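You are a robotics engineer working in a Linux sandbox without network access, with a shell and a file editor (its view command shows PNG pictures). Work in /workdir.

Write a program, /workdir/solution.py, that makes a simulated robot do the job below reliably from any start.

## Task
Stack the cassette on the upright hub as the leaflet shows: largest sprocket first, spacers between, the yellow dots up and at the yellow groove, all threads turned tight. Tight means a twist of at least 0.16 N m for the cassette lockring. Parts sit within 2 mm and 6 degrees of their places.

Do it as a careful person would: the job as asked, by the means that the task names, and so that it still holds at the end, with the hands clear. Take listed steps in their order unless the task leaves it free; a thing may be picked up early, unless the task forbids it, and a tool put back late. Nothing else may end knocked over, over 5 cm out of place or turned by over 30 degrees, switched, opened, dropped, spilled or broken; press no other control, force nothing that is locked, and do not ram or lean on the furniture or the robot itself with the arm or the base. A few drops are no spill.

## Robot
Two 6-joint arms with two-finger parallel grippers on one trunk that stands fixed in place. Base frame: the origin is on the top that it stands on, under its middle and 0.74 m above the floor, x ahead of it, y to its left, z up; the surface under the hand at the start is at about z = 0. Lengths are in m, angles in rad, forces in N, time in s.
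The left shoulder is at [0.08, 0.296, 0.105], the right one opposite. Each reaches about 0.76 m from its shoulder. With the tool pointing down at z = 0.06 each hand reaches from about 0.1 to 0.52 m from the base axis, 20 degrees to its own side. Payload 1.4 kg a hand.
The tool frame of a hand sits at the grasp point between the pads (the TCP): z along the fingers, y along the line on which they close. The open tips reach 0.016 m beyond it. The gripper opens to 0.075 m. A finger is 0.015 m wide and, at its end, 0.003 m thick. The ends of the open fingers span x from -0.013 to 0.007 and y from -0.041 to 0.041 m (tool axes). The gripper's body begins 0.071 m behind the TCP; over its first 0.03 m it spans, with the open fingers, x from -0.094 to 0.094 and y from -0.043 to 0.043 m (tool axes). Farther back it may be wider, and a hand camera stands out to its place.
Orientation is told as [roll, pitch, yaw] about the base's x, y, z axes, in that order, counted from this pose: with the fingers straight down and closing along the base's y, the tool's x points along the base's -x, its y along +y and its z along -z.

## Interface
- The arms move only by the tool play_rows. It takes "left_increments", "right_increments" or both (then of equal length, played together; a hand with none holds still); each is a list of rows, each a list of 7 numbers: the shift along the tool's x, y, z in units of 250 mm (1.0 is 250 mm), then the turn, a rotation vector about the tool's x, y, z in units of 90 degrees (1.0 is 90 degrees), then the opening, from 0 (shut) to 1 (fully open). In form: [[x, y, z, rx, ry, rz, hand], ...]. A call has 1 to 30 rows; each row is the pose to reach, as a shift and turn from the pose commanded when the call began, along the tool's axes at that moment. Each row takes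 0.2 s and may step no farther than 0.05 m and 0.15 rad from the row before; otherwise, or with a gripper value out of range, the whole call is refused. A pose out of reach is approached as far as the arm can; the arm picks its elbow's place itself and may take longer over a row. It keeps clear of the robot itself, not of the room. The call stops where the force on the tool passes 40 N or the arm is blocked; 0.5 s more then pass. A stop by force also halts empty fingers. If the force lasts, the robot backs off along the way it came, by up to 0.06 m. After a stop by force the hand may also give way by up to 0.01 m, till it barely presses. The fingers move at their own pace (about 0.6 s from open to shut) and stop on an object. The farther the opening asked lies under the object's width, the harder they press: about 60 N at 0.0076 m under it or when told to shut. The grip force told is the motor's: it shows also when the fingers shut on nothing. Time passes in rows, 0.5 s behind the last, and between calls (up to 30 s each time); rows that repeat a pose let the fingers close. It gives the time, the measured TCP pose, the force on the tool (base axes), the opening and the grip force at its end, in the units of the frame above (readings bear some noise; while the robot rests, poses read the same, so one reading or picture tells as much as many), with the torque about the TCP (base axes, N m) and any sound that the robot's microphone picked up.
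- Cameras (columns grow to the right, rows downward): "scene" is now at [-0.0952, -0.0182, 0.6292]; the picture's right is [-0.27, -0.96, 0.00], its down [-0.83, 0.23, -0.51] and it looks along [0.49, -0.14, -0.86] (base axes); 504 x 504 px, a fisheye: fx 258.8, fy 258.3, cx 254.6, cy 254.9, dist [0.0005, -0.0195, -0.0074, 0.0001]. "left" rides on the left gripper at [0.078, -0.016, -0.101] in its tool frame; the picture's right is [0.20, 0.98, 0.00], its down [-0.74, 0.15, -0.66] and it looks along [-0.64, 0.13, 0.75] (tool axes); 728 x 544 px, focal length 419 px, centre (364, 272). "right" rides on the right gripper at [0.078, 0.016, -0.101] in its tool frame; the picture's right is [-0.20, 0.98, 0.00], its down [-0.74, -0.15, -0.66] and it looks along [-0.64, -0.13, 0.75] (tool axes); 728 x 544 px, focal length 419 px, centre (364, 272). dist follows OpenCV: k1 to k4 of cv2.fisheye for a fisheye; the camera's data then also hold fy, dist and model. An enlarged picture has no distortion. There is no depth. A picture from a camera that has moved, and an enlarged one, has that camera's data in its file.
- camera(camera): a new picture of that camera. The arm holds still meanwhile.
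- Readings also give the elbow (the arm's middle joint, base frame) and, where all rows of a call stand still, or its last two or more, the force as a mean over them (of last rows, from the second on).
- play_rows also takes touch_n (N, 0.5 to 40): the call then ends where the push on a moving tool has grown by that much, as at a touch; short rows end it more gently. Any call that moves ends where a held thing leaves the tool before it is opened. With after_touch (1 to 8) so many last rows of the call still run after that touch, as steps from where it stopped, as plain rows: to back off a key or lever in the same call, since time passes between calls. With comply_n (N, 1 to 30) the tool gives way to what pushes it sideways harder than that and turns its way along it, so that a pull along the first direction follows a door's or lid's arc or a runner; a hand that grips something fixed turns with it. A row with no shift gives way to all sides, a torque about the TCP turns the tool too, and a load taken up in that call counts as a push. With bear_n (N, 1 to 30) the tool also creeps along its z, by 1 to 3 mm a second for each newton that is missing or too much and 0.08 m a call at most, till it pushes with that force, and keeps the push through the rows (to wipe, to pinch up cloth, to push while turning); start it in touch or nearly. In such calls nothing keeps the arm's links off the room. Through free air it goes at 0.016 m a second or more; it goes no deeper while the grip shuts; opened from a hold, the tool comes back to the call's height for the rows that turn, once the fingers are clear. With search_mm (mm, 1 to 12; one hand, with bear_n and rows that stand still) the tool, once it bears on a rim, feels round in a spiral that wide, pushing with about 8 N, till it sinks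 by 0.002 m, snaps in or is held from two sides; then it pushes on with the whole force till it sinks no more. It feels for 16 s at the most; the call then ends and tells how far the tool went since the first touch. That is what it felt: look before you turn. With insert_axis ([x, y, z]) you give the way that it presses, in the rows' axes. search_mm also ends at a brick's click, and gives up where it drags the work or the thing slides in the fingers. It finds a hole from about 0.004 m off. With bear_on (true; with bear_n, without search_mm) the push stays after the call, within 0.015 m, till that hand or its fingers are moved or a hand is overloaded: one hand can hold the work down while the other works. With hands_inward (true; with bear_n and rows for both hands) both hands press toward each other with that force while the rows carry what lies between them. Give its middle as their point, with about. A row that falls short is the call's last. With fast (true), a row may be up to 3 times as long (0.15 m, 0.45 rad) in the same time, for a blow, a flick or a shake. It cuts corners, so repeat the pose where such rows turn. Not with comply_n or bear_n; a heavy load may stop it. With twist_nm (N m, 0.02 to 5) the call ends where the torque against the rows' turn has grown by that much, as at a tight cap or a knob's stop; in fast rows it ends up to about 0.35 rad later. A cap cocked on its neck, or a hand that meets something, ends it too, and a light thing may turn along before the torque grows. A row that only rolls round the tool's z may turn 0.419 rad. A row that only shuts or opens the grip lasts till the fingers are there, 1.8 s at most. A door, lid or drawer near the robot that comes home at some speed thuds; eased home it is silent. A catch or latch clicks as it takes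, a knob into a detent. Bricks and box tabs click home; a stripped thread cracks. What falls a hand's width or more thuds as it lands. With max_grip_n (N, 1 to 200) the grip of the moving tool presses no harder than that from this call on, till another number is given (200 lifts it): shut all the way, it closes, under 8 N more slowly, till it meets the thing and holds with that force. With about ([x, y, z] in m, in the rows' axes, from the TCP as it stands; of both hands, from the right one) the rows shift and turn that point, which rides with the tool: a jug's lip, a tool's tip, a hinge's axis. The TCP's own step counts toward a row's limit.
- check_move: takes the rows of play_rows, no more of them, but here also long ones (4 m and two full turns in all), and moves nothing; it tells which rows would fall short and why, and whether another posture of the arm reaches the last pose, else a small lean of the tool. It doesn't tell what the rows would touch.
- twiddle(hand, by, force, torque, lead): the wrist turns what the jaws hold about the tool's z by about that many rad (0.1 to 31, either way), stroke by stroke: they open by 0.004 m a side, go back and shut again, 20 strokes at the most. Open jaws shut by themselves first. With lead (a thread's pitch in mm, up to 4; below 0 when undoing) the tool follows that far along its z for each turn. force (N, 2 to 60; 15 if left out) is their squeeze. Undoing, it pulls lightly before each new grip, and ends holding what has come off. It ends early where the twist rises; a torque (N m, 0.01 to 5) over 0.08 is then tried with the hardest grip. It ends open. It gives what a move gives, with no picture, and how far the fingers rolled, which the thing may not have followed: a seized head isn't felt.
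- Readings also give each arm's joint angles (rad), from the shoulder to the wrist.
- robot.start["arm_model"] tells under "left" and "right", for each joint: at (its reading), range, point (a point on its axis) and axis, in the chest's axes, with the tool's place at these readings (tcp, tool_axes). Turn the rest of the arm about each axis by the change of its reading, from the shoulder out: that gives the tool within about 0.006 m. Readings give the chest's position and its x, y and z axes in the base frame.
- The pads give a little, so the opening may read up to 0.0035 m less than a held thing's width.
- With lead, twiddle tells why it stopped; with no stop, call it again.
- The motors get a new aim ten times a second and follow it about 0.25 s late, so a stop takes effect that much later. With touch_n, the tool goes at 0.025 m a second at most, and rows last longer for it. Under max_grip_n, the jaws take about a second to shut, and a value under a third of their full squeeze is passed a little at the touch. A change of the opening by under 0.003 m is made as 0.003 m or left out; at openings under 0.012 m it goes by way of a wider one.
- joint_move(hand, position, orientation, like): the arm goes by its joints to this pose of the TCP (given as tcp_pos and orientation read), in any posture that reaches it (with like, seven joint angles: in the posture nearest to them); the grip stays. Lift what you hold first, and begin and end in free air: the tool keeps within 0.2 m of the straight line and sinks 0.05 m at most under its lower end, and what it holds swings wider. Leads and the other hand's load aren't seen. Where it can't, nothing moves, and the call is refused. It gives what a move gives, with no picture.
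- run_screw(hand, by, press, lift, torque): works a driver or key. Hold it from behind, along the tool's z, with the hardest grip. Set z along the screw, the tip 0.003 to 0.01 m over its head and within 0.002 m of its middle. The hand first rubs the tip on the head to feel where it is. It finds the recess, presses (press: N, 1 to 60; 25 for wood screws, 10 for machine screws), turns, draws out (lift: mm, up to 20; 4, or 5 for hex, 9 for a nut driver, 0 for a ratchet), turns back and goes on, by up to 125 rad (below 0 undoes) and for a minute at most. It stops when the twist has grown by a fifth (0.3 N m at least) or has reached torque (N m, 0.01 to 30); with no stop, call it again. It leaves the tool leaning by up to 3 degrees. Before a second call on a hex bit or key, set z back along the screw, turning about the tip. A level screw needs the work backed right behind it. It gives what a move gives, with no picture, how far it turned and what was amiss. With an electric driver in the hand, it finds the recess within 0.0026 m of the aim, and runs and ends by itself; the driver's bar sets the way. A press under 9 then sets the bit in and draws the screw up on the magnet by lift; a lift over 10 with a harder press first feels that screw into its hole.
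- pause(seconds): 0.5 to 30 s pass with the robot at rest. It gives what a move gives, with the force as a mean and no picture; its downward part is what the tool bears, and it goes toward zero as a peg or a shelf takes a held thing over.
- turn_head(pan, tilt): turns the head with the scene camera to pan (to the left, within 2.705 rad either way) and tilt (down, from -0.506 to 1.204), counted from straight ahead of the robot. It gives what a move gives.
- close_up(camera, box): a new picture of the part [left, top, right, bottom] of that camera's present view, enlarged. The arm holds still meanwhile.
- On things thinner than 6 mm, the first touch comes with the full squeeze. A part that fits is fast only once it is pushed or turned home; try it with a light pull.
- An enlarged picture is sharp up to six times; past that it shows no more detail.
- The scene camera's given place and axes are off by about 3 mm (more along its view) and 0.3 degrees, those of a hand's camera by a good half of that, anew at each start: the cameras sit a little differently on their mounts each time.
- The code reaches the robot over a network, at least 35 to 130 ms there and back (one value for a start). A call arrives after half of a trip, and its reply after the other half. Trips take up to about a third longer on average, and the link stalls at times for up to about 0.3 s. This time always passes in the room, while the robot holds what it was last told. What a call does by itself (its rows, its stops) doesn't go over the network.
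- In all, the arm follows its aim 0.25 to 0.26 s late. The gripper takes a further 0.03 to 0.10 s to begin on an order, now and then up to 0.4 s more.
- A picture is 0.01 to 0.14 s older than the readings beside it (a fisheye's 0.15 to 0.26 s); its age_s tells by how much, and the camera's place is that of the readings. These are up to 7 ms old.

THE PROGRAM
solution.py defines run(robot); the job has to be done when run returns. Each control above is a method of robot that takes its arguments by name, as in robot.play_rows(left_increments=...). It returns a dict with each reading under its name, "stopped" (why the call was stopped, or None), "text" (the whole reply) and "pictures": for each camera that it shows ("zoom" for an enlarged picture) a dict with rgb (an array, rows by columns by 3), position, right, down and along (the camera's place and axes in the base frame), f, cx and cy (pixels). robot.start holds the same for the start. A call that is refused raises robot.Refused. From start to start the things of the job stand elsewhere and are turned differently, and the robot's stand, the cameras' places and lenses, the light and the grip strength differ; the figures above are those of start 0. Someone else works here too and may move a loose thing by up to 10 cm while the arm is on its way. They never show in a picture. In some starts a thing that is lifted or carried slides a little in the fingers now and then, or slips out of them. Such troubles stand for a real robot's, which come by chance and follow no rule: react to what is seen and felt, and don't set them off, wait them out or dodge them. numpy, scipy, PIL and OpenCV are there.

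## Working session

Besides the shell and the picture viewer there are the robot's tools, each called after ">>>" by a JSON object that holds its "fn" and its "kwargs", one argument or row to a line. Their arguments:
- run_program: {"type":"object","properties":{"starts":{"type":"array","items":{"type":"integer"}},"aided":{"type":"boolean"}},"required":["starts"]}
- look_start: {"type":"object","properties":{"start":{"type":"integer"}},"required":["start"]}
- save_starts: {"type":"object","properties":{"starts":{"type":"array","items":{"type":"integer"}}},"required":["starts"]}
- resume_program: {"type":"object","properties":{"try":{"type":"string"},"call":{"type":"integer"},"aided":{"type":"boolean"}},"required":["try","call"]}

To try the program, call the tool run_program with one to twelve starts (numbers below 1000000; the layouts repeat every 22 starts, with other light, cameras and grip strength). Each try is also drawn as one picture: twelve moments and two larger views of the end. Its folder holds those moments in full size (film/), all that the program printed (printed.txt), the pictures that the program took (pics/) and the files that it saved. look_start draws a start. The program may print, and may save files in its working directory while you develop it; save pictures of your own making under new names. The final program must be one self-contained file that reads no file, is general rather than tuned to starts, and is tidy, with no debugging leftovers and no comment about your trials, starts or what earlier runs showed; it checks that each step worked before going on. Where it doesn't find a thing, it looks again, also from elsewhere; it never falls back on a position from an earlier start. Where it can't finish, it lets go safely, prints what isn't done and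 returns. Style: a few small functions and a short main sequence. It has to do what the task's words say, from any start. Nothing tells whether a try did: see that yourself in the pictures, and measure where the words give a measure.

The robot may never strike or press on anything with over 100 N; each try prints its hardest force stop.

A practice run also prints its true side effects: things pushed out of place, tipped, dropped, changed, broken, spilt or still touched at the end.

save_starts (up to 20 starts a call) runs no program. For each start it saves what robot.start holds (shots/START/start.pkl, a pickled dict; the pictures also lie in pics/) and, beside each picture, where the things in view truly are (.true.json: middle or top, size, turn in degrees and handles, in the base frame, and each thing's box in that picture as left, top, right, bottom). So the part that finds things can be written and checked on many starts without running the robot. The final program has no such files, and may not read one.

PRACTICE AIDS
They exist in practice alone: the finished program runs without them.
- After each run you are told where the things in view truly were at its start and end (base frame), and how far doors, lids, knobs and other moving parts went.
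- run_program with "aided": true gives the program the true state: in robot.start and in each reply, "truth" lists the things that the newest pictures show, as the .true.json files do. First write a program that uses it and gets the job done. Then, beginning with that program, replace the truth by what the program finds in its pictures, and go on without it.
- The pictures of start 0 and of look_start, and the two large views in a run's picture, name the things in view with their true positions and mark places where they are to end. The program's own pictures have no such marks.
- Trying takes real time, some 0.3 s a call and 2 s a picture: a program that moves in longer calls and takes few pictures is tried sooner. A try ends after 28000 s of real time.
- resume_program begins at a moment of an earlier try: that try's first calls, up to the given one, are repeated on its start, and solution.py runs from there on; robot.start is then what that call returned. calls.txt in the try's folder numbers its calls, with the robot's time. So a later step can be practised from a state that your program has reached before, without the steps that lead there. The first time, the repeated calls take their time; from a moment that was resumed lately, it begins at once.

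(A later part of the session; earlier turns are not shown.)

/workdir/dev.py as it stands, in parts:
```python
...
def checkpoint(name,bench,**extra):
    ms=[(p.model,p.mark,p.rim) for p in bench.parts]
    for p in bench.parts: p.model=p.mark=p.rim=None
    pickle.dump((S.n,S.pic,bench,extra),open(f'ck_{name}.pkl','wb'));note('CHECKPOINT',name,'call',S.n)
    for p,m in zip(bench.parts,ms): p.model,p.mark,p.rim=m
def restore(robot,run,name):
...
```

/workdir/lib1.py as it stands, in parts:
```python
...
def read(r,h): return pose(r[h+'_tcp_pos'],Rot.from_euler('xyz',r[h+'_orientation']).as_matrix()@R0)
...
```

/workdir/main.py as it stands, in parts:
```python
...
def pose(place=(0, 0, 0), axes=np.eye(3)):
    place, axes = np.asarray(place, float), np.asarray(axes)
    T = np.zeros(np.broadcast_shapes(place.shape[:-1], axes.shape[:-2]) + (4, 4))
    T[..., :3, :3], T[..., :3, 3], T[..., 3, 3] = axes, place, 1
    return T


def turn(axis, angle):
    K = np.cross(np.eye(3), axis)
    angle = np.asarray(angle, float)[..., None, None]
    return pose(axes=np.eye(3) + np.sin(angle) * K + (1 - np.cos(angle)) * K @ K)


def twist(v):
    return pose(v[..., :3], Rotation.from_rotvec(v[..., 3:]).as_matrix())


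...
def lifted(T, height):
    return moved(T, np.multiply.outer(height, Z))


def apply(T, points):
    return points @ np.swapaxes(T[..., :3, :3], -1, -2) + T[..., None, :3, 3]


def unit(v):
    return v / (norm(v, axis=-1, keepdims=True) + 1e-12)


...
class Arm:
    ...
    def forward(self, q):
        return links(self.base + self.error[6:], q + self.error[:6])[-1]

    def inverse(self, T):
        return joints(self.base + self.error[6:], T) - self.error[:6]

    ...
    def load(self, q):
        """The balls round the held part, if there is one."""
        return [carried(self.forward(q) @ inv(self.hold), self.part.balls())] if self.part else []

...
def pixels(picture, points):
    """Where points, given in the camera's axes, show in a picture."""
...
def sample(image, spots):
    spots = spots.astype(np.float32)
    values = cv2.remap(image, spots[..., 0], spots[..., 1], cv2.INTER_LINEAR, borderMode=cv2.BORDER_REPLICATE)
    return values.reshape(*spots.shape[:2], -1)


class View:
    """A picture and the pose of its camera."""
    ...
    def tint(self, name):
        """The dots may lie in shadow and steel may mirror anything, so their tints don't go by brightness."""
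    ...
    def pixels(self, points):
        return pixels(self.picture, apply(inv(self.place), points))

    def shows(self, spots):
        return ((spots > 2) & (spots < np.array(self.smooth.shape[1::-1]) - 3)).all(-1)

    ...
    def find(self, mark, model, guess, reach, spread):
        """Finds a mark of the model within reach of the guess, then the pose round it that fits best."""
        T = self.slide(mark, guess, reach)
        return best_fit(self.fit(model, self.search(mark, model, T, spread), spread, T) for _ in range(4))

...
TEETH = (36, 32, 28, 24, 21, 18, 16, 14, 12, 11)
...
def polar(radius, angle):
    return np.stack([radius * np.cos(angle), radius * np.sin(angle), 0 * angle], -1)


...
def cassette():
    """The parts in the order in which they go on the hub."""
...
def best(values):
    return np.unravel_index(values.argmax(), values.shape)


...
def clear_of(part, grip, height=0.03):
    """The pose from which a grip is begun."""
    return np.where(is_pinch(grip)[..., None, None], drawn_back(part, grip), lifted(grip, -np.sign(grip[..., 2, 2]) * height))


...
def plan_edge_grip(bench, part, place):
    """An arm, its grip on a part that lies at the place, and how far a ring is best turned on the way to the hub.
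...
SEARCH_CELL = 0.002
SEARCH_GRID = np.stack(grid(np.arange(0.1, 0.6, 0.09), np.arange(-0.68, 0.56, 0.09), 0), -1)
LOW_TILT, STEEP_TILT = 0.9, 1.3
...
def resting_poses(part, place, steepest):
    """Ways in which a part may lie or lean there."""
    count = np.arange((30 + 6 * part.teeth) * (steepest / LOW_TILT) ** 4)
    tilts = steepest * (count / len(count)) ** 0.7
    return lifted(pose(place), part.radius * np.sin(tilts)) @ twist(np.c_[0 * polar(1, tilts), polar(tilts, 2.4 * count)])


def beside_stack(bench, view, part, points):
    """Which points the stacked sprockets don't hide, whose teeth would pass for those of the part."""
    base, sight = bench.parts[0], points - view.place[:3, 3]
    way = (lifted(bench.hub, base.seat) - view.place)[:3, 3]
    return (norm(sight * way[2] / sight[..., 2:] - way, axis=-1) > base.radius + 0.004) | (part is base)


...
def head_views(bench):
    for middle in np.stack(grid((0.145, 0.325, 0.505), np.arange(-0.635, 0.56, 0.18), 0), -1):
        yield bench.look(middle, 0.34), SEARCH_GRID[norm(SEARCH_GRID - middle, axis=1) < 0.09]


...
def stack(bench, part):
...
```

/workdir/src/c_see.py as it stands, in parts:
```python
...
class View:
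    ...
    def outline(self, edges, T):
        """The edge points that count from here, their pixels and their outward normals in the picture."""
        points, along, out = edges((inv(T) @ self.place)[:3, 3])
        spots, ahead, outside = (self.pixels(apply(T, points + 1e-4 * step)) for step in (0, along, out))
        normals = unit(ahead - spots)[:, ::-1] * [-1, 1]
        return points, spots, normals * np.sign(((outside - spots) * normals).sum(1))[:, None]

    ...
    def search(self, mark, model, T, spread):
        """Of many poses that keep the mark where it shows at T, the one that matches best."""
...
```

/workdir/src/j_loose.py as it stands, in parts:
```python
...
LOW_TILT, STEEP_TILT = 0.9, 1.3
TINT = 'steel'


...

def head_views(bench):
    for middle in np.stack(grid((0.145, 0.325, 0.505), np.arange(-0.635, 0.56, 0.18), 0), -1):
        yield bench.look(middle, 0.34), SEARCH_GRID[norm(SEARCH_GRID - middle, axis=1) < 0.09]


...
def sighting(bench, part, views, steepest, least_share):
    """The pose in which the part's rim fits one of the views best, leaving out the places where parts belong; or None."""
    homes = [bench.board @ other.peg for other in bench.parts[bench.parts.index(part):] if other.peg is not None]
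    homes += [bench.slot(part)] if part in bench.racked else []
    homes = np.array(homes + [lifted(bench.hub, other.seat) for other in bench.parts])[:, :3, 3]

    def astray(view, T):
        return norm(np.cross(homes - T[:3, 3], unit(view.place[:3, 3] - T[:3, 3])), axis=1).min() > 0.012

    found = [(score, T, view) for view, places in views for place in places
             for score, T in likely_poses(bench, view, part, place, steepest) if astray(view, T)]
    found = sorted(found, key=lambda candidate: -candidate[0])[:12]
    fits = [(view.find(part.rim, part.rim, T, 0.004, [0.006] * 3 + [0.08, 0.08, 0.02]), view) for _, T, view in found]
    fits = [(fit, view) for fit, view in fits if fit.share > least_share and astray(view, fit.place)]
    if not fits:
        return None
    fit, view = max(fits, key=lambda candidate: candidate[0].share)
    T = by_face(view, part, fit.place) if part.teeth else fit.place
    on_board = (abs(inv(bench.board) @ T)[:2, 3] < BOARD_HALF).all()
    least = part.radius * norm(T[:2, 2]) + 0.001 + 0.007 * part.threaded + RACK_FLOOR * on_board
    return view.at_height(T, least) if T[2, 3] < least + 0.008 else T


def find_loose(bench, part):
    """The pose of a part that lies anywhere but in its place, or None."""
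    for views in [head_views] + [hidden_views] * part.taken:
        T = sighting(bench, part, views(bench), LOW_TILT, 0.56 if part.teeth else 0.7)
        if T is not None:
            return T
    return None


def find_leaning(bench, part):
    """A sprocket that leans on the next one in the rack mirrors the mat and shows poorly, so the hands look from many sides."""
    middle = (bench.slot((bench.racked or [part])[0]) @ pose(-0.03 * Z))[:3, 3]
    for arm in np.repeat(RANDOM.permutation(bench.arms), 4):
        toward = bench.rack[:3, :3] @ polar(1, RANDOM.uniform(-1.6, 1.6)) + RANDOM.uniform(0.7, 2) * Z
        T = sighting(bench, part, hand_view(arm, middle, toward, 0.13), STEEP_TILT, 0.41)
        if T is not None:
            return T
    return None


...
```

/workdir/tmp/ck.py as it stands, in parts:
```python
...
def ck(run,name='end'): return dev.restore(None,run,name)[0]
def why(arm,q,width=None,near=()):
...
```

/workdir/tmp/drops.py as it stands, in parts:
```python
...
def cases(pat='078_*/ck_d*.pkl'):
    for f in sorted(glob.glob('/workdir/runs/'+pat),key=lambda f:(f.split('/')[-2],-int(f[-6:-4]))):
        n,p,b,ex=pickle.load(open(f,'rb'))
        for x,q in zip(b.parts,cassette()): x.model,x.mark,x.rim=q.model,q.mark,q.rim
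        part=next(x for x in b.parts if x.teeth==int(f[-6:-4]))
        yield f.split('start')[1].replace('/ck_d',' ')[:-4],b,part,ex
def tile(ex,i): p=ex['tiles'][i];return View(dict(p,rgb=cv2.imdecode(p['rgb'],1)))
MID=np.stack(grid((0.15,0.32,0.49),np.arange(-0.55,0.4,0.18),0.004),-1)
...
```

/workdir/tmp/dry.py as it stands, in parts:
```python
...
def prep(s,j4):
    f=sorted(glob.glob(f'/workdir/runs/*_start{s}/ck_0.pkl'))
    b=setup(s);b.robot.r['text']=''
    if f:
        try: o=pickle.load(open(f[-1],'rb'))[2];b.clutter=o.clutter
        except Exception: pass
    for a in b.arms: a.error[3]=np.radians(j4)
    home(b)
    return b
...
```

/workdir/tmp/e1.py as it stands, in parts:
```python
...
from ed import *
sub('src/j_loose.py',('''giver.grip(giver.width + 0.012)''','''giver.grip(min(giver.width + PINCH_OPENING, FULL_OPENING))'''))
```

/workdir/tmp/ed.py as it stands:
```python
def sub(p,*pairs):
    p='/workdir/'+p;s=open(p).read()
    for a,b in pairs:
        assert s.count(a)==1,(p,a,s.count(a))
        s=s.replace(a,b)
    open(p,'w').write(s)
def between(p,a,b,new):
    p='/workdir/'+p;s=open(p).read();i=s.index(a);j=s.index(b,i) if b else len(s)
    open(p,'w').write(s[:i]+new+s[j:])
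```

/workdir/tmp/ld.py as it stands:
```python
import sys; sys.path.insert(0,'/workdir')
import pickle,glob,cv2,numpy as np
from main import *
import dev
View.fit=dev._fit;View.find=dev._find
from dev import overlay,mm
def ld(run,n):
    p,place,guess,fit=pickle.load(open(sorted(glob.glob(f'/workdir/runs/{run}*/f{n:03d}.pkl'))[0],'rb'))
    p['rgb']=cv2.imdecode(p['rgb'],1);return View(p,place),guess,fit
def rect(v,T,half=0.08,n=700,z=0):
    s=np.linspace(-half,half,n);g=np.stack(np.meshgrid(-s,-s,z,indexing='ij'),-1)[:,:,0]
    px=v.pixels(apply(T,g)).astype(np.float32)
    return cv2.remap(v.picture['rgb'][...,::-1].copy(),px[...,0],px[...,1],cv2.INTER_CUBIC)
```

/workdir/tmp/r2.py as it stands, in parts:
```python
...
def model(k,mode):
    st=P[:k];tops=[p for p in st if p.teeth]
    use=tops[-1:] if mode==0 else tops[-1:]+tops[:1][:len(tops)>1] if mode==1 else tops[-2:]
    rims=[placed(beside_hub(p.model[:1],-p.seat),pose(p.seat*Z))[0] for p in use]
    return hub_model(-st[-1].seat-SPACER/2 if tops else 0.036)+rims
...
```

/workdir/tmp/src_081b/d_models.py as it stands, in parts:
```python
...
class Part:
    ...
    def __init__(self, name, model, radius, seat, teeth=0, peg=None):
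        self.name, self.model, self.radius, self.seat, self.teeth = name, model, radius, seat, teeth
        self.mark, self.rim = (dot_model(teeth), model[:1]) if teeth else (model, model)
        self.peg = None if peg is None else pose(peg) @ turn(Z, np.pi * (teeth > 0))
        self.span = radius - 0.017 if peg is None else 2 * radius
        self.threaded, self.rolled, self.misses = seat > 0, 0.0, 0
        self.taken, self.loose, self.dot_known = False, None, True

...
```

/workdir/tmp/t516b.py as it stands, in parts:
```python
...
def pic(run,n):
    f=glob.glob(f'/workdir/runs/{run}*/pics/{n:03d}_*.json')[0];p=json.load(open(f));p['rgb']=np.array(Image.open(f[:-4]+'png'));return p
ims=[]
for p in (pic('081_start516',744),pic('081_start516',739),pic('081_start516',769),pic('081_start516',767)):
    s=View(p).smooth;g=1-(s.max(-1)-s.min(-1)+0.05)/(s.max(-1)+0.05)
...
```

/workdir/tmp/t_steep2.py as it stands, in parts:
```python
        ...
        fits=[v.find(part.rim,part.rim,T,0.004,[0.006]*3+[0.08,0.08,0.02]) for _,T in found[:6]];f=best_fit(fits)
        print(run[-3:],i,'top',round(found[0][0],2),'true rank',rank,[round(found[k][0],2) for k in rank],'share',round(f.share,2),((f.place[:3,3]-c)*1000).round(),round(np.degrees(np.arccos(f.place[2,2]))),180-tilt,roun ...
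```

```bash
cd /workdir && cat > tmp/lp.py <<'E'
from main import *
CFG=dict(floor=0.015,ring=1.0,tint='steel',sig=2)
def likely_poses(bench, view, part, place, steepest):
    ahead, span = place + part.radius / 2 * Z - view.place[:3, 3], np.arange(-64, 64) * SEARCH_CELL
    distance, ahead, across = norm(ahead), unit(ahead), unit(np.cross(ahead, X))
    screen = pose(view.place[:3, 3], np.c_[across, np.cross(ahead, across), ahead])
    shifts = np.stack(np.meshgrid(span, span, 0, indexing="ij"), -1)[:, :, 0]
    points, around = apply(screen, shifts + distance * Z), np.arange(0, 2 * np.pi, 0.001 / part.radius)
    spots = view.pixels(points)
    shade = sample(view.tint(CFG['tint'] if part.teeth else part.model[0][0]), spots)[..., 0]
    ripple, open_to_view = shade - ndimage.gaussian_filter(shade, CFG['sig']), view.shows(spots) & beside_stack(bench, view, part, points)
    spectrum = fft.fft2(open_to_view * ripple / (ndimage.gaussian_filter(abs(ripple), 2) + CFG['floor']))
    near, poses = abs(shifts).max(-1) < 0.05, inv(screen) @ resting_poses(part, place, steepest)
    def corr(T,radius,weights):
        ring, pattern = apply(T, polar(radius, around)), np.zeros(shade.shape, np.complex64)
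        cells = np.rint(ring[:, :2] / ring[:, 2:] * distance / SEARCH_CELL).astype(int)
        np.add.at(pattern, tuple(cells.T % len(span)), weights)
        return fft.ifft2(spectrum * fft.fft2(pattern).conj()) * near
    for T in poses[abs(poses[:, 2, 2]) > 0.3]:
        match=corr(T,0.96 * part.radius - 0.0005,np.exp(-1j * part.teeth * (around - np.pi / 2)))
        score=abs(match)+CFG['ring']*corr(T,part.radius-0.0058,1).real
        cell = best(score)
        aside = twist(np.r_[0 * Z, np.cross(Z, shifts[cell]) / distance])
        yield score[cell], screen @ aside @ T @ turn(Z, np.angle(match[cell]) / max(part.teeth, 1))
E
cat > tmp/t516.py <<'E'
from ck import *
import json,main,lp
from PIL import Image
def pic(run,n):
    f=glob.glob(f'/workdir/runs/{run}*/pics/{n:03d}_*.json')[0];p=json.load(open(f));p['rgb']=np.array(Image.open(f[:-4]+'png'));return p
View.find=dev._find;View.fit=dev._fit
b=ck('081_start516');part=b.parts[18];part.loose=None;c=np.array([.252,-.471,.025])
steel=[('steel',e) for n,e in part.rim];both=[('steel',e) for n,e in part.model[:2]]
it=iter(range(778,799));b.look=lambda *a:View(pic('081_start516',next(it)));views=list(head_views(b))
for floor,ring,sig in ((0.015,0,2),(0.05,0,2),(0.015,1,2),(0.05,1,2),(0.05,.5,2),(0.1,1,2)):
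    lp.CFG.update(floor=floor,ring=ring,sig=sig)
    found=sorted([(s,T,v) for v,places in views for pl in places for s,T in lp.likely_poses(b,v,part,pl,0.9)],key=lambda c:-c[0])
    true=[norm(np.cross(c-T[:3,3],unit(v.place[:3,3]-c)))<0.008 for s,T,v in found]
    i,j=true.index(True),true.index(False)
    print(floor,ring,sig,'true rank',i,round(found[i][0]),'false',round(found[j][0]),(found[j][1][:3,3]*1000).round(),end=' :: ')
    for s,T,v in (found[i],found[j]):
        for m in (part.rim,steel,both):
            f=v.find(m,m,T,0.004,[0.006]*3+[0.08,0.08,0.02])
            print(round(np.degrees(np.arccos(f.place[2,2]))),round(f.share,2),end=' | ')
        print('||',end='')
    print()
E
cd tmp && python3 t516.py
```

```text
0.015 0 2 true rank 62 56 false 68 [75. 13.  7.] :: 28 0.55 | 26 0.56 | 27 0.66 | ||45 0.37 | 44 0.28 | 43 0.26 | ||
0.05 0 2 true rank 63 38 false 49 [475. 355.   1.] :: 28 0.55 | 26 0.56 | 27 0.66 | ||42 0.37 | 45 0.35 | 43 0.3 | ||
0.015 1 2 true rank 0 219 false 147 [559. 371.   5.] :: 24 0.54 | 27 0.6 | 27 0.63 | ||37 0.46 | 34 0.3 | 35 0.26 | ||
0.05 1 2 true rank 0 150 false 109 [559. 371.   5.] :: 28 0.55 | 27 0.59 | 27 0.63 | ||37 0.44 | 34 0.29 | 37 0.28 | ||
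0.05 0.5 2 true rank 0 93 false 64 [559. 374.   4.] :: 24 0.55 | 27 0.57 | 27 0.63 | ||30 0.37 | 28 0.33 | 25 0.29 | ||
0.1 1 2 true rank 0 104 false 80 [559. 372.   3.] :: 24 0.52 | 27 0.58 | 27 0.63 | ||31 0.42 | 26 0.31 | 27 0.29 | ||
```

```bash
cd /workdir && cat > tmp/t_big.py <<'E'
import sys
from drops import *
import time,main,lp,drops2
def judge(b,part,views,c,steep,name):
    homes=[b.board@o.peg for o in b.parts[b.parts.index(part):] if o.peg is not None]
    homes=np.array(homes+[lifted(b.hub,o.seat) for o in b.parts])[:,:3,3]
    astray=lambda v,T:norm(np.cross(homes-T[:3,3],unit(v.place[:3,3]-T[:3,3])),axis=1).min()>0.012
    steel=[('steel',e) for n,e in part.rim];out=name
    for tint,ring,m in (('light',0,part.rim),('steel',0.5,steel),('steel',1,steel)):
        lp.CFG.update(tint=tint,ring=ring)
        found=sorted([(s,T,v) for v,places in views for pl in places for s,T in lp.likely_poses(b,v,part,pl,steep) if astray(v,T)],key=lambda c:-c[0])[:12]
        fits=[(v.find(m,m,T,0.004,[0.006]*3+[0.08,0.08,0.02]),v) for s,T,v in found]
        ok=[norm(np.cross(c-f.place[:3,3],unit(v.place[:3,3]-c)))<0.01 for f,v in fits]
        t=max([f.share for (f,v),k in zip(fits,ok) if k]+[0]);fa=max([f.share for (f,v),k in zip(fits,ok) if not k]+[0])
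        out+=f' | n{sum(ok):2d} {t:.2f} {fa:.2f}'
    print(out,flush=True)
if sys.argv[1]=='0':
  for k,(name,b,part,ex) in enumerate(cases()):
    for x,q in zip(b.parts,cassette()): x.__dict__.update(q.__dict__)
    views=[(tile(ex,i),SEARCH_GRID[norm(SEARCH_GRID-m,axis=1)<0.105]) for i,m in enumerate(MID)]
    if k%2==0: judge(b,part,views,np.array(ex['truth']['centre']),LOW_TILT,f"{name} {ex['truth']['tilt']:4.0f}")
else:
  for run,call,teeth,c,tilt in drops2.CASES:
    b,head,hands=drops2.search(run,call);part=b.parts[2*TEETH.index(teeth)];c=np.array(c)
    G=SEARCH_GRID[norm((SEARCH_GRID-c)[:,:2],axis=1)<0.13]
    for v in [min(head,key=lambda v:norm(v.pixels(c[None])[0]-252))]+hands[:3]: judge(b,part,[(v,G)],c,STEEP_TILT,f'{run[-3:]} {tilt}')
E
cd tmp && (python3 t_big.py 0 > o0.txt 2>&1 & python3 t_big.py 1 > o1.txt 2>&1; wait; cat o0.txt o1.txt)
```

```text
Still running in the background as job /tmp/bash_jobs.1000/5896c2e196aa (pid 19283).
```

```bash
cd /workdir/tmp; cat o0.txt o1.txt; uptime
```

```text
440 36  179 | n 0 0.00 0.39 | n 0 0.00 0.36 | n 0 0.00 0.34
441 36  166 | n 8 0.77 0.33 | n 6 0.78 0.40 | n 5 0.78 0.33
441 28    4 | n 0 0.00 0.44 | n 0 0.00 0.42 | n 0 0.00 0.41
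442 32    5 | n 7 0.64 0.37 | n12 0.59 0.00 | n10 0.57 0.19
444 36    0 | n12 0.80 0.00 | n12 0.83 0.00 | n12 0.83 0.00
445 32   14 | n 5 0.71 0.49 | n 6 0.67 0.39 | n 6 0.67 0.40
447 36   12 | n12 0.81 0.00 | n11 0.74 0.27 | n 7 0.75 0.28
448 36    5 | n12 0.90 0.00 | n12 0.82 0.00 | n10 0.82 0.16
448 28   14 | n 3 0.80 0.48 | n 3 0.66 0.47 | n 3 0.66 0.36
450 28  179 | n12 0.92 0.00 | n12 0.84 0.00 | n12 0.84 0.00
452 32   66 | n 0 0.00 0.48 | n 0 0.00 0.43 | n 0 0.00 0.43
454 36  165 | n 4 0.64 0.35 | n 7 0.65 0.34 | n 6 0.65 0.22
463 123 | n 0 0.00 0.38 | n 0 0.00 0.25 | n 0 0.00 0.23
463 123 | n 2 0.49 0.33 | n 7 0.44 0.28 | n 9 0.44 0.29
463 123 | n 0 0.00 0.25 | n 0 0.00 0.19 | n 0 0.00 0.20
463 123 | n 0 0.00 0.26 | n 0 0.00 0.22 | n 0 0.00 0.24
466 120 | n 0 0.00 0.39 | n 0 0.00 0.28 | n 0 0.00 0.27
466 120 | n 0 0.00 0.32 | n 0 0.00 0.24 | n 0 0.00 0.27
466 120 | n 2 0.47 0.37 | n 5 0.57 0.30 | n 6 0.56 0.33
466 120 | n 0 0.00 0.33 | n 0 0.00 0.18 | n 0 0.00 0.18
467 142 | n 0 0.00 0.36 | n 3 0.56 0.28 | n 4 0.56 0.28
467 142 | n 3 0.43 0.34 | n12 0.48 0.00 | n 9 0.48 0.31
467 142 | n 0 0.00 0.33 | n 8 0.54 0.23 | n 7 0.54 0.32
467 142 | n10 0.36 0.28 | n 8 0.36 0.24 | n 4 0.36 0.26
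470 116 | n 0 0.00 0.40 | n 0 0.00 0.29 | n 2 0.32 0.29
470 116 | n 0 0.00 0.31 | n 1 0.25 0.20 | n 1 0.25 0.26
470 116 | n 0 0.00 0.38 | n 0 0.00 0.30 | n 0 0.00 0.33
470 116 | n 0 0.00 0.26 | n 0 0.00 0.23 | n 0 0.00 0.29
472 138 | n 0 0.00 0.38 | n 0 0.00 0.25 | n 0 0.00 0.25
472 138 | n 1 0.39 0.34 | n 7 0.35 0.17 | n 6 0.35 0.21
472 138 | n 1 0.34 0.34 | n 6 0.53 0.29 | n 4 0.58 0.32
 00:28:21 up 19:55,  0 users,  load average: 3.12, 2.89, 2.38
```

```bash
cd /workdir && kill -- -19283 2>/dev/null; python3 - <<'E'
import sys; sys.path.insert(0,'tmp')
from ed import *
between('src/j_loose.py',"def likely_poses(","def head_views(",'''def ripples(bench, view, part, points):
    """The fine pattern of the part's tint at the points, with weak and strong contrast made alike."""
    spots = view.pixels(points)
    shade = sample(view.tint(part.outline[0][0]), spots)[..., 0]
    ripple = shade - ndimage.gaussian_filter(shade, 2)
    return view.shows(spots) * beside_stack(bench, view, part, points) * ripple / (ndimage.gaussian_filter(abs(ripple), 2) + 0.015)


def likely_poses(bench, view, part, place, steepest):
    """For each way of resting: how well the picture near the place shows the part's ring and teeth, and in which pose."""
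    ahead, span = place + part.radius / 2 * Z - view.place[:3, 3], np.arange(-64, 64) * SEARCH_CELL
    distance, ahead, across = norm(ahead), unit(ahead), unit(np.cross(ahead, X))
    screen = pose(view.place[:3, 3], np.c_[across, np.cross(ahead, across), ahead])
    shifts, around = np.stack(np.meshgrid(span, span, 0, indexing="ij"), -1)[:, :, 0], np.arange(0, 2 * np.pi, 0.001 / part.radius)
    spectrum, near = fft.fft2(ripples(bench, view, part, apply(screen, shifts + distance * Z))), abs(shifts).max(-1) < 0.05

    def match(T, radius, waves):
        ring, pattern = apply(T, polar(radius, around)), np.zeros(near.shape, np.complex64)
        cells = np.rint(ring[:, :2] / ring[:, 2:] * distance / SEARCH_CELL).astype(int)
        np.add.at(pattern, tuple(cells.T % len(span)), np.exp(-1j * waves * (around - np.pi / 2)))
        return fft.ifft2(spectrum * fft.fft2(pattern).conj()) * near

    poses = inv(screen) @ resting_poses(part, place, steepest)
    for T in poses[abs(poses[:, 2, 2]) > 0.3]:
        rim = match(T, 0.96 * part.radius - 0.0005, part.teeth)
        score = abs(rim) + 0.7 * match(T, part.radius - 0.0058, 0).real if part.teeth else rim.real
        cell = best(score)
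        aside = twist(np.r_[0 * Z, np.cross(Z, shifts[cell]) / distance])
        yield score[cell], screen @ aside @ T @ turn(Z, np.angle(rim[cell]) / max(part.teeth, 1))


''')
sub('src/j_loose.py',("\nTINT = 'steel'",""),("view.find(part.rim, part.rim, T, 0.004,","view.find(part.outline, part.outline, T, 0.004,"),
("0.56 if part.teeth else 0.7","0.5 if part.teeth else 0.7"),("STEEP_TILT, 0.41)","STEEP_TILT, 0.39)"))
sub('src/d_models.py',("""        self.peg = None if peg""","""        self.outline = [("steel", model[0][1])] if teeth else model
        self.peg = None if peg"""))
sub('dev.py',("ms=[(p.model,p.mark,p.rim) for p in bench.parts]","ms=[(p.model,p.mark,p.rim,p.outline) for p in bench.parts]"),("p.model=p.mark=p.rim=None","p.model=p.mark=p.rim=p.outline=None"),("p.model,p.mark,p.rim=m","p.model,p.mark,p.rim,p.outline=m"))
E
python3 build.py; cat > tmp/t519.py <<'E'
from ck import *
b=ck('081_start519','l163');part=b.parts[0];b.racked=b.racked[0:] 
print([p.name for p in b.racked][:2],part.loose[:3,3] if part.loose is not None else None,b.hub[:3,3],b.rack[:3,3])
part.loose=pose([.543,.042,.001])
arm,grip,turned=main.plan_edge_grip(b,part,part.loose)
T=part.loose@clear_of(part,grip);q=arm.inverse(T);print(arm.hand,T[:3,3],T[:3,2],q,why(arm,q,0.06))
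b=ck('081_start519','end')
for a in b.arms: print(a.hand,np.degrees(a.error[:6]),a.error[6:]*1000);[print('  barred',q,a.forward(q)[:3,3],a.forward(q)[:3,2],why(a,q,0.066)) for q in a.barred]
E
cd tmp && OMP_NUM_THREADS=1 OPENBLAS_NUM_THREADS=1 timeout 100 python3 t519.py
```

```text
['the 32 tooth sprocket', 'the 28 tooth sprocket'] [0.54 0.04 0.01] [ 0.31 -0.09  0.16] [0.36 0.14 0.  ]
Traceback (most recent call last):
  File "/workdir/tmp/t519.py", line 5, in <module>
    arm,grip,turned=main.plan_edge_grip(b,part,part.loose)
                    ^^^^
NameError: name 'main' is not defined. Did you mean: 'min'?
```

```bash
cd /workdir/tmp && sed -i '1a import main' t519.py && sed -i 's/part.loose=pose(\[.543,.042,.001\])/part.loose=pose([.543,.042,.001])@turn(Z,np.radians(-70+90))/' t519.py && OMP_NUM_THREADS=1 OPENBLAS_NUM_THREADS=1 timeout 100 python3 t519.py; cat /workdir/src/e_survey.py; python3 m.py 2 760 /workdir/runs/081_start519/film/06_281s.png /workdir/runs/081_start519/film/10_764s.png
```

```text
['the 32 tooth sprocket', 'the 28 tooth sprocket'] [0.54 0.04 0.01] [ 0.31 -0.09  0.16] [0.36 0.14 0.  ]
right [ 0.56 -0.    0.04] [ 0.56  0.32 -0.77] [ 0.56  0.82  1.1   0.51 -0.02 -0.02] (29.5, [('fing/the 36 tooth sprocket', 29.5), ('fing/room', 31.3), ('cam/room', 49.0), ('upper/board', 56.4)])
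left [ 0.35  0.5  -0.1  -0.68 -2.35 -1.5 ] [-0.45  1.24 -1.01]
right [-0.59  0.09 -0.08  0.62  0.22  2.5 ] [ 2.34 -4.64 -1.36]
  barred [ 0.53  0.75  0.85  0.22  0.15 -0.39] [0.64 0.04 0.25] [ 0.75  0.61 -0.24] (0.0, [('fing/room', 29.6), ('upper/board', 56.3), ('upper/room', 67.6), ('play', 79.6)])
  barred [-2.46  0.99  0.32 -0.61  0.24 -0.09] [-0.42 -0.74  0.52] [-0.34 -0.58  0.74] (-10.0, [('play', -0.2), ('upper/room', 67.6), ('upper/board', 82.1), ('hand/upper', 238.6)])
  barred [ 0.54  0.74  0.84  0.16  0.17 -0.41] [0.64 0.04 0.27] [ 0.75  0.64 -0.18] (0.0, [('fing/room', 27.9), ('upper/board', 56.3), ('upper/room', 67.6), ('play', 79.1)])
  barred [-2.26  1.09  0.31 -0.58 -0.32 -0.07] [-0.42 -0.8   0.45] [-0.69 -0.34  0.64] (-10.0, [('play', -1.7), ('upper/room', 67.6), ('upper/board', 80.4), ('hand/upper', 239.2)])
  barred [ 0.48  0.44  1.27  0.48 -0.13 -0.04] [ 0.56 -0.07  0.19] [ 0.77  0.26 -0.58] (0.0, [('upper/board', 56.1), ('upper/room', 67.6), ('cam/hub', 73.2), ('cam/flange', 78.3)])
  barred [ 0.53  0.89  0.94  0.64  0.18 -0.26] [0.57 0.01 0.05] [ 0.44  0.46 -0.77] (0.0, [('fing/the 36 tooth sprocket', 37.1), ('fing/room', 39.4), ('upper/board', 56.2), ('cam/room', 58.7)])
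  barred [ 0.63  0.74  1.17  0.58  0.34 -0.47] [0.49 0.05 0.06] [ 0.26  0.6  -0.76] (0.0, [('fing/rack', 18.3), ('fing/the 32 tooth sprocket', 27.8), ('fing/the 36 tooth sprocket', 43.0), ('hand/the 32 tooth sprocket', 44.7)])


# ---------------------------------------------------------------- the bench, seen from the head

CELL = 0.004
GROUND = np.stack(np.meshgrid(np.arange(-0.12, 0.76, CELL), np.arange(-1.04, 0.72, CELL), 0, indexing="ij"), -1)[:, :, 0]


def colours(view, height):
    """Maps of the bench at that height: where it shows mat, wood, paper and yellow."""
    spots = view.pixels(GROUND + height * Z)
    rgb = sample(view.smooth, spots) * view.shows(spots)[..., None]
    total = rgb.sum(-1) + 0.02
    red, green, blue = np.moveaxis(rgb, -1, 0) / total
    mat = green - red > 0.035
    return {"mat": mat, "wood": (red - green > 0.03) & (red - green < 0.2) & (green - blue > 0.045),
            "paper": (total > 1.7 * np.median(total[mat])) & (abs(red - blue) < 0.09) & ~mat,
            "yellow": (np.minimum(red, green) - blue) * total}


def find_plank(wood, half, open_end=0.0):
    """The pose of the wooden rectangle with these half sizes, and how well it fits.

    That much of its far end may be hidden."""
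    span = np.arange(-60, 61) * CELL
    spots = np.stack(np.meshgrid(span, span, 0, indexing="ij"), -1)[:, :, 0]
    found = []
    for angle in np.radians(np.arange(-50, 50, 1.5)):
        local = apply(turn(Z, -angle), spots)
        out = (abs(local[..., :2]) - half).max(-1)
        shown = local[..., 0] < half[0] - open_end if open_end else True
        border = shown * np.clip(-out / CELL * 2, -1, 1) * (abs(out) < 0.014)
        pattern = border / abs(border).sum() + 0.5 * (out < 0) / (out < 0).sum()
        score = cv2.filter2D(wood.astype(np.float32), -1, pattern.astype(np.float32), borderType=cv2.BORDER_CONSTANT)
        best = np.unravel_index(score.argmax(), score.shape)
        found.append((pose(GROUND[best]) @ turn(Z, angle), score[best]))
    return max(found, key=lambda candidate: candidate[1])


def yellow_spots(view, count=8):
    """Places where the hub may stand: thin yellow marks at the height of its groove."""
    yellow = colours(view, HUB_HEIGHT - 0.018)["yellow"]
    ridge = ndimage.gaussian_filter(yellow, 1) - ndimage.maximum_filter(ndimage.minimum_filter(yellow, 4), 8)
    ridge[(ridge < ndimage.maximum_filter(ridge, 9)) | (GROUND[..., 0] < 0.12)] = -1
    return GROUND.reshape(-1, 3)[np.argsort(-ridge.ravel())[:count]] + (0.016, 0, HUB_HEIGHT)


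class Clutter:
    """Whatever else stands on the bench: leaflets that lean back, and things up to a hand's width high."""

    def __init__(self, view, known):
        low = colours(view, 0.05)
        other = ~low["mat"] & ~low["wood"] & (GROUND[..., 0] > 0.2)
        paper = colours(view, 0)["paper"] & (GROUND[..., 0] > 0.2)
        eye = view.place[:3, 3]
        for mask, level_of_map in ((other, 0.05), (paper, 0)):
            heights = (np.arange(0, 0.19, 0.015) - level_of_map) / (eye[2] - level_of_map)
            spots = GROUND[mask] + level_of_map * Z
            sight = spots[:, None] + heights[:, None] * (eye - spots)[:, None]
            sight = np.concatenate([sight, np.full(sight.shape[:2] + (1,), 0.02)], -1)
            mask[mask] = np.min([solid.gap(sight) for solid in known], 0) > 0
        paper = ndimage.binary_opening(paper, iterations=2)
        behind = np.cumsum(np.maximum.accumulate(paper), 0) * CELL
        height = np.maximum(0.11 * ndimage.binary_opening(other, iterations=2), np.minimum(1.9 * behind, 0.28))
        filled = height[::2, ::2, None] > np.arange(0.004, 0.45, 2 * CELL)
        self.distance = ndimage.distance_transform_edt(~filled) * 2 * CELL - CELL

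    def gap(self, balls):
        cells = np.moveaxis((balls[..., :3] - GROUND[0, 0] - 0.004 * Z) / (2 * CELL), -1, 0)
        return (ndimage.map_coordinates(self.distance, cells, order=1, mode="nearest") - balls[..., 3]).min(-1)
```

View /workdir/tmp/a.png

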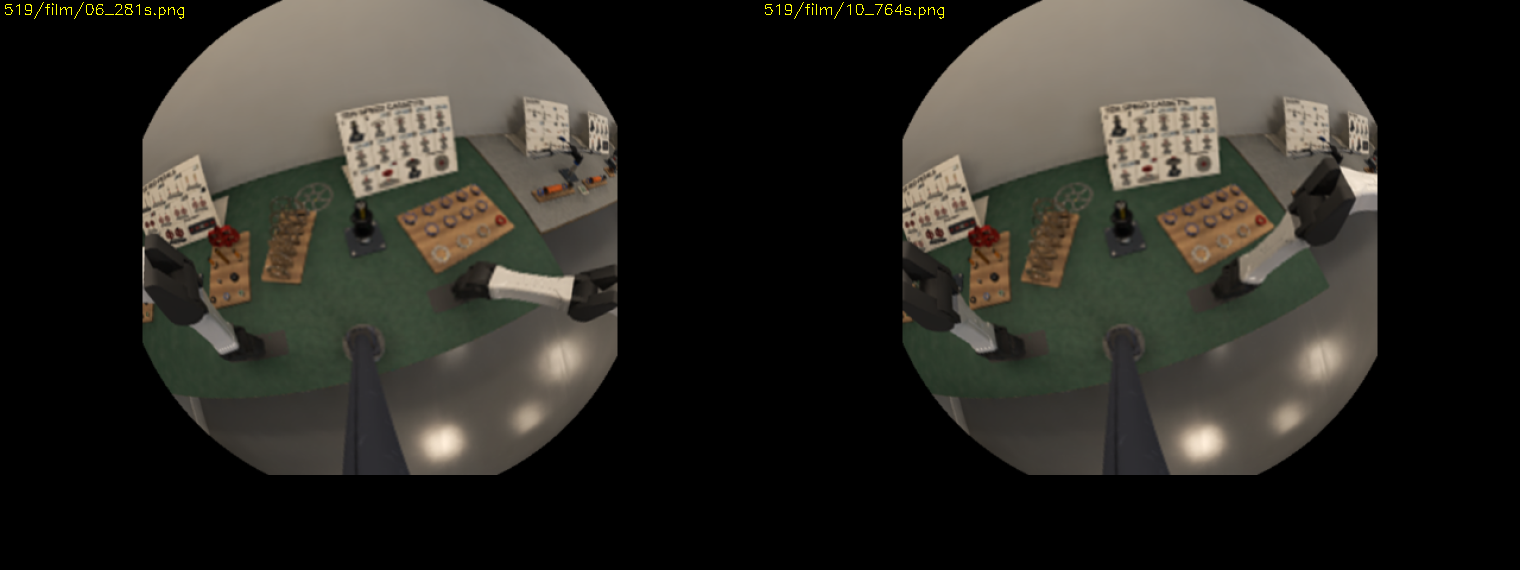

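```bash
cd /workdir && ls shots | tr '\n' ' '; python3 - <<'E'
import json,glob
for s in (13,):
    t=json.load(open(glob.glob(f'/workdir/shots/{s}/pics/*scene*.true.json')[0]))
    for x in (t if isinstance(t,list) else t.get('things',t)):
        if 'leaflet' in str(x.get('name')): print(x)
E
cat > tmp/t_cl.py <<'E'
import sys; sys.path.insert(0,'/workdir')
import main,pickle,glob,json
from main import *
ims=[]
for r in sorted(glob.glob('/workdir/runs/081_*')+glob.glob('/workdir/runs/080_*')):
    b=pickle.load(open(r+'/ck_0.pkl','rb'))[2];h=(b.clutter.distance<0).sum(-1)*0.008
    im=cv2.applyColorMap((h/0.3*255).astype(np.uint8),cv2.COLORMAP_VIRIDIS)[::-1,::-1].copy()
    im=cv2.resize(im,None,fx=1.7,fy=1.7,interpolation=cv2.INTER_NEAREST);cv2.putText(im,r[-3:]+f' L{int(r[-3:])%22}',(3,im.shape[0]-6),0,.6,(0,255,255),1);ims.append(np.pad(im,((2,2),(2,2),(0,0)),constant_values=255))
cv2.imwrite('/workdir/tmp/a.png',np.vstack([np.hstack(ims[i:i+4]) for i in range(0,len(ims),4)]))
E
python3 tmp/t_cl.py
```

```text
0 1 10 11 12 13 14 15 16 17 18 19 2 20 21 22 23 3 4 5 6 7 8 9 
```

View /workdir/tmp/a.png

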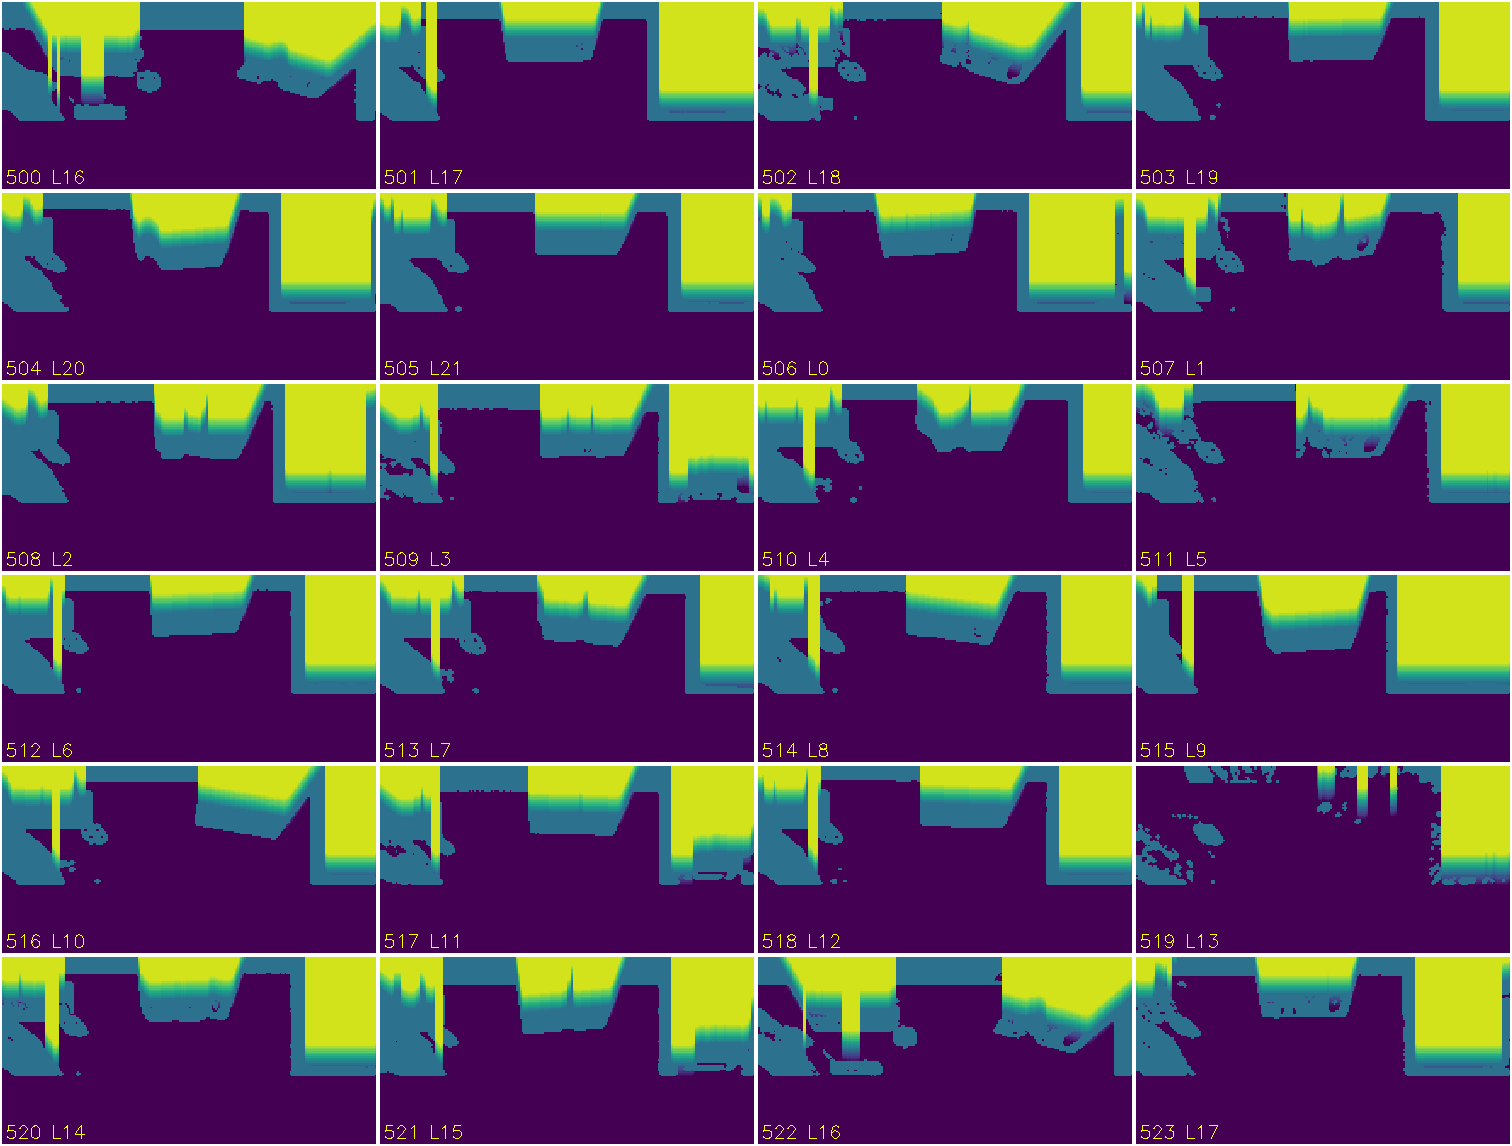

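```bash
cd /workdir && python3 - <<'E'
import json,glob
f=glob.glob('/workdir/shots/13/pics/*scene*true*')[0];t=json.load(open(f));print(type(t),[x for x in (t if isinstance(t,list) else list(t.values())[0]) if 'leaf' in json.dumps(x)][:2])
E
cat > tmp/surv.py <<'E'
import sys; sys.path.insert(0,'/workdir')
import main,pickle,glob,json,re,os
from main import *
np.set_printoptions(precision=3,suppress=True,linewidth=200)
def load(f):
    p=json.load(open(f));p['rgb']=cv2.imread(f[:-4]+'png')[...,::-1].copy();return p
def surveys():
    seen=set()
    for r in sorted(glob.glob('/workdir/runs/0[4-9]*_start*'),reverse=True):
        s=int(r.split('start')[1])
        if s in seen: continue
        fs=[f for f in sorted(glob.glob(r+'/pics/0[0-2]*_scene.json')) if '/000_' not in f]
        if not fs or not os.path.exists(r+'/calls.txt') or 'turn_head' not in open(r+'/calls.txt').read(900): continue
        seen.add(s);yield s,View(load(fs[0]))
def truth(s):
    t=json.load(open(glob.glob(f'/workdir/shots/{s%22}/pics/*scene*true*')[0]));return t
if __name__=='__main__': print(len(list(surveys())))
E
python3 tmp/surv.py
```

```text
114Traceback (most recent call last):
  File "<stdin>", line 2, in <module>
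TypeError: 'float' object is not iterable
```

```bash
cd /workdir && python3 - <<'E'
import json,glob
f=glob.glob('/workdir/shots/13/pics/*scene*true*')[0];t=json.load(open(f));print(t.keys())
for x in t['things']:
    if 'leaflet' in x['name'] or 'board' in x['name']: print(x)
E
```

```text
dict_keys(['time_s', 'things'])
```

```bash
cd /workdir && cat > tmp/t_col.py <<'E'
from surv import *
rows=[]
for s,v in surveys():
    run=sorted(glob.glob(f'/workdir/runs/*_start{s}'))[-1];cks=sorted(glob.glob(run+'/ck_*.pkl'))
    try: b=pickle.load(open(cks[0],'rb'))[2]
    except Exception: continue
    def col(P): return sample(v.smooth,v.pixels(P[None]))[0]
    rng=np.random.default_rng(0);U=np.c_[rng.uniform(-1,1,(600,2)),np.zeros(600)]
    wood=col(apply(b.board,U*(0.11,0.17,0))+0.012*Z)
    allc=sample(v.smooth,v.pixels(GROUND))[v.shows(v.pixels(GROUND))];ch=allc/(allc.sum(-1,keepdims=True)+0.02)
    mat=np.median(allc[ch[:,1]-ch[:,0]>0.035],0)
    P=apply(b.board,U*(0.04,0.08,0)+(0.30,0.08,0));pap=col(P);pap=pap[pap.sum(1)>np.percentile(pap.sum(1),70)]
    w,p=np.median(wood,0),np.median(pap,0)
    rows.append([s,*mat,*w,*p])
R=np.array(rows);np.save('col.npy',R);c=lambda x:x/x.sum(1,keepdims=True)
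m,w,p=R[:,1:4],R[:,4:7],R[:,7:10]
print(len(R))
for name,x in (('mat',m),('wood',w),('paper',p),('wood/mat',w/m*np.median(m,0)),('paper/mat',p/m*np.median(m,0)),('paper/wood',p/w*np.median(w,0))):
    k=c(x);print(name,'sum',np.percentile(x.sum(1),[0,5,50,95,100]),'r-g',np.percentile(k[:,0]-k[:,1],[0,5,50,95,100]),'g-b',np.percentile(k[:,1]-k[:,2],[0,5,50,95,100]))
i=list(R[:,0]).index(519);print(R[i],c(m)[i],c(w)[i],c(p)[i],np.median(m,0))
E
cd tmp; OMP_NUM_THREADS=1 timeout 200 python3 t_col.py
```

```text
96
mat sum [0.505 0.561 0.67  0.853 1.069] r-g [-0.122 -0.116 -0.099 -0.073 -0.046] g-b [0.041 0.047 0.077 0.102 0.113]
wood sum [0.942 1.056 1.239 1.593 1.962] r-g [0.056 0.07  0.094 0.129 0.161] g-b [0.056 0.062 0.084 0.1   0.111]
paper sum [1.761 1.955 2.224 2.707 2.991] r-g [-0.013 -0.003  0.013  0.04   0.074] g-b [-0.     0.001  0.023  0.042  0.051]
wood/mat sum [1.169 1.189 1.236 1.323 1.427] r-g [0.081 0.089 0.094 0.099 0.102] g-b [0.075 0.078 0.083 0.088 0.093]
paper/mat sum [1.876 2.066 2.218 2.372 2.528] r-g [0.001 0.008 0.015 0.02  0.024] g-b [0.009 0.012 0.022 0.03  0.034]
paper/wood sum [1.875 2.035 2.228 2.305 2.374] r-g [0.004 0.008 0.013 0.019 0.033] g-b [0.001 0.013 0.025 0.031 0.035]
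[519.      0.224   0.267   0.193   0.584   0.409   0.277   0.851   0.744   0.637] [0.327 0.39  0.282] [0.46  0.322 0.218] [0.381 0.334 0.285] [0.197 0.261 0.21 ]
```

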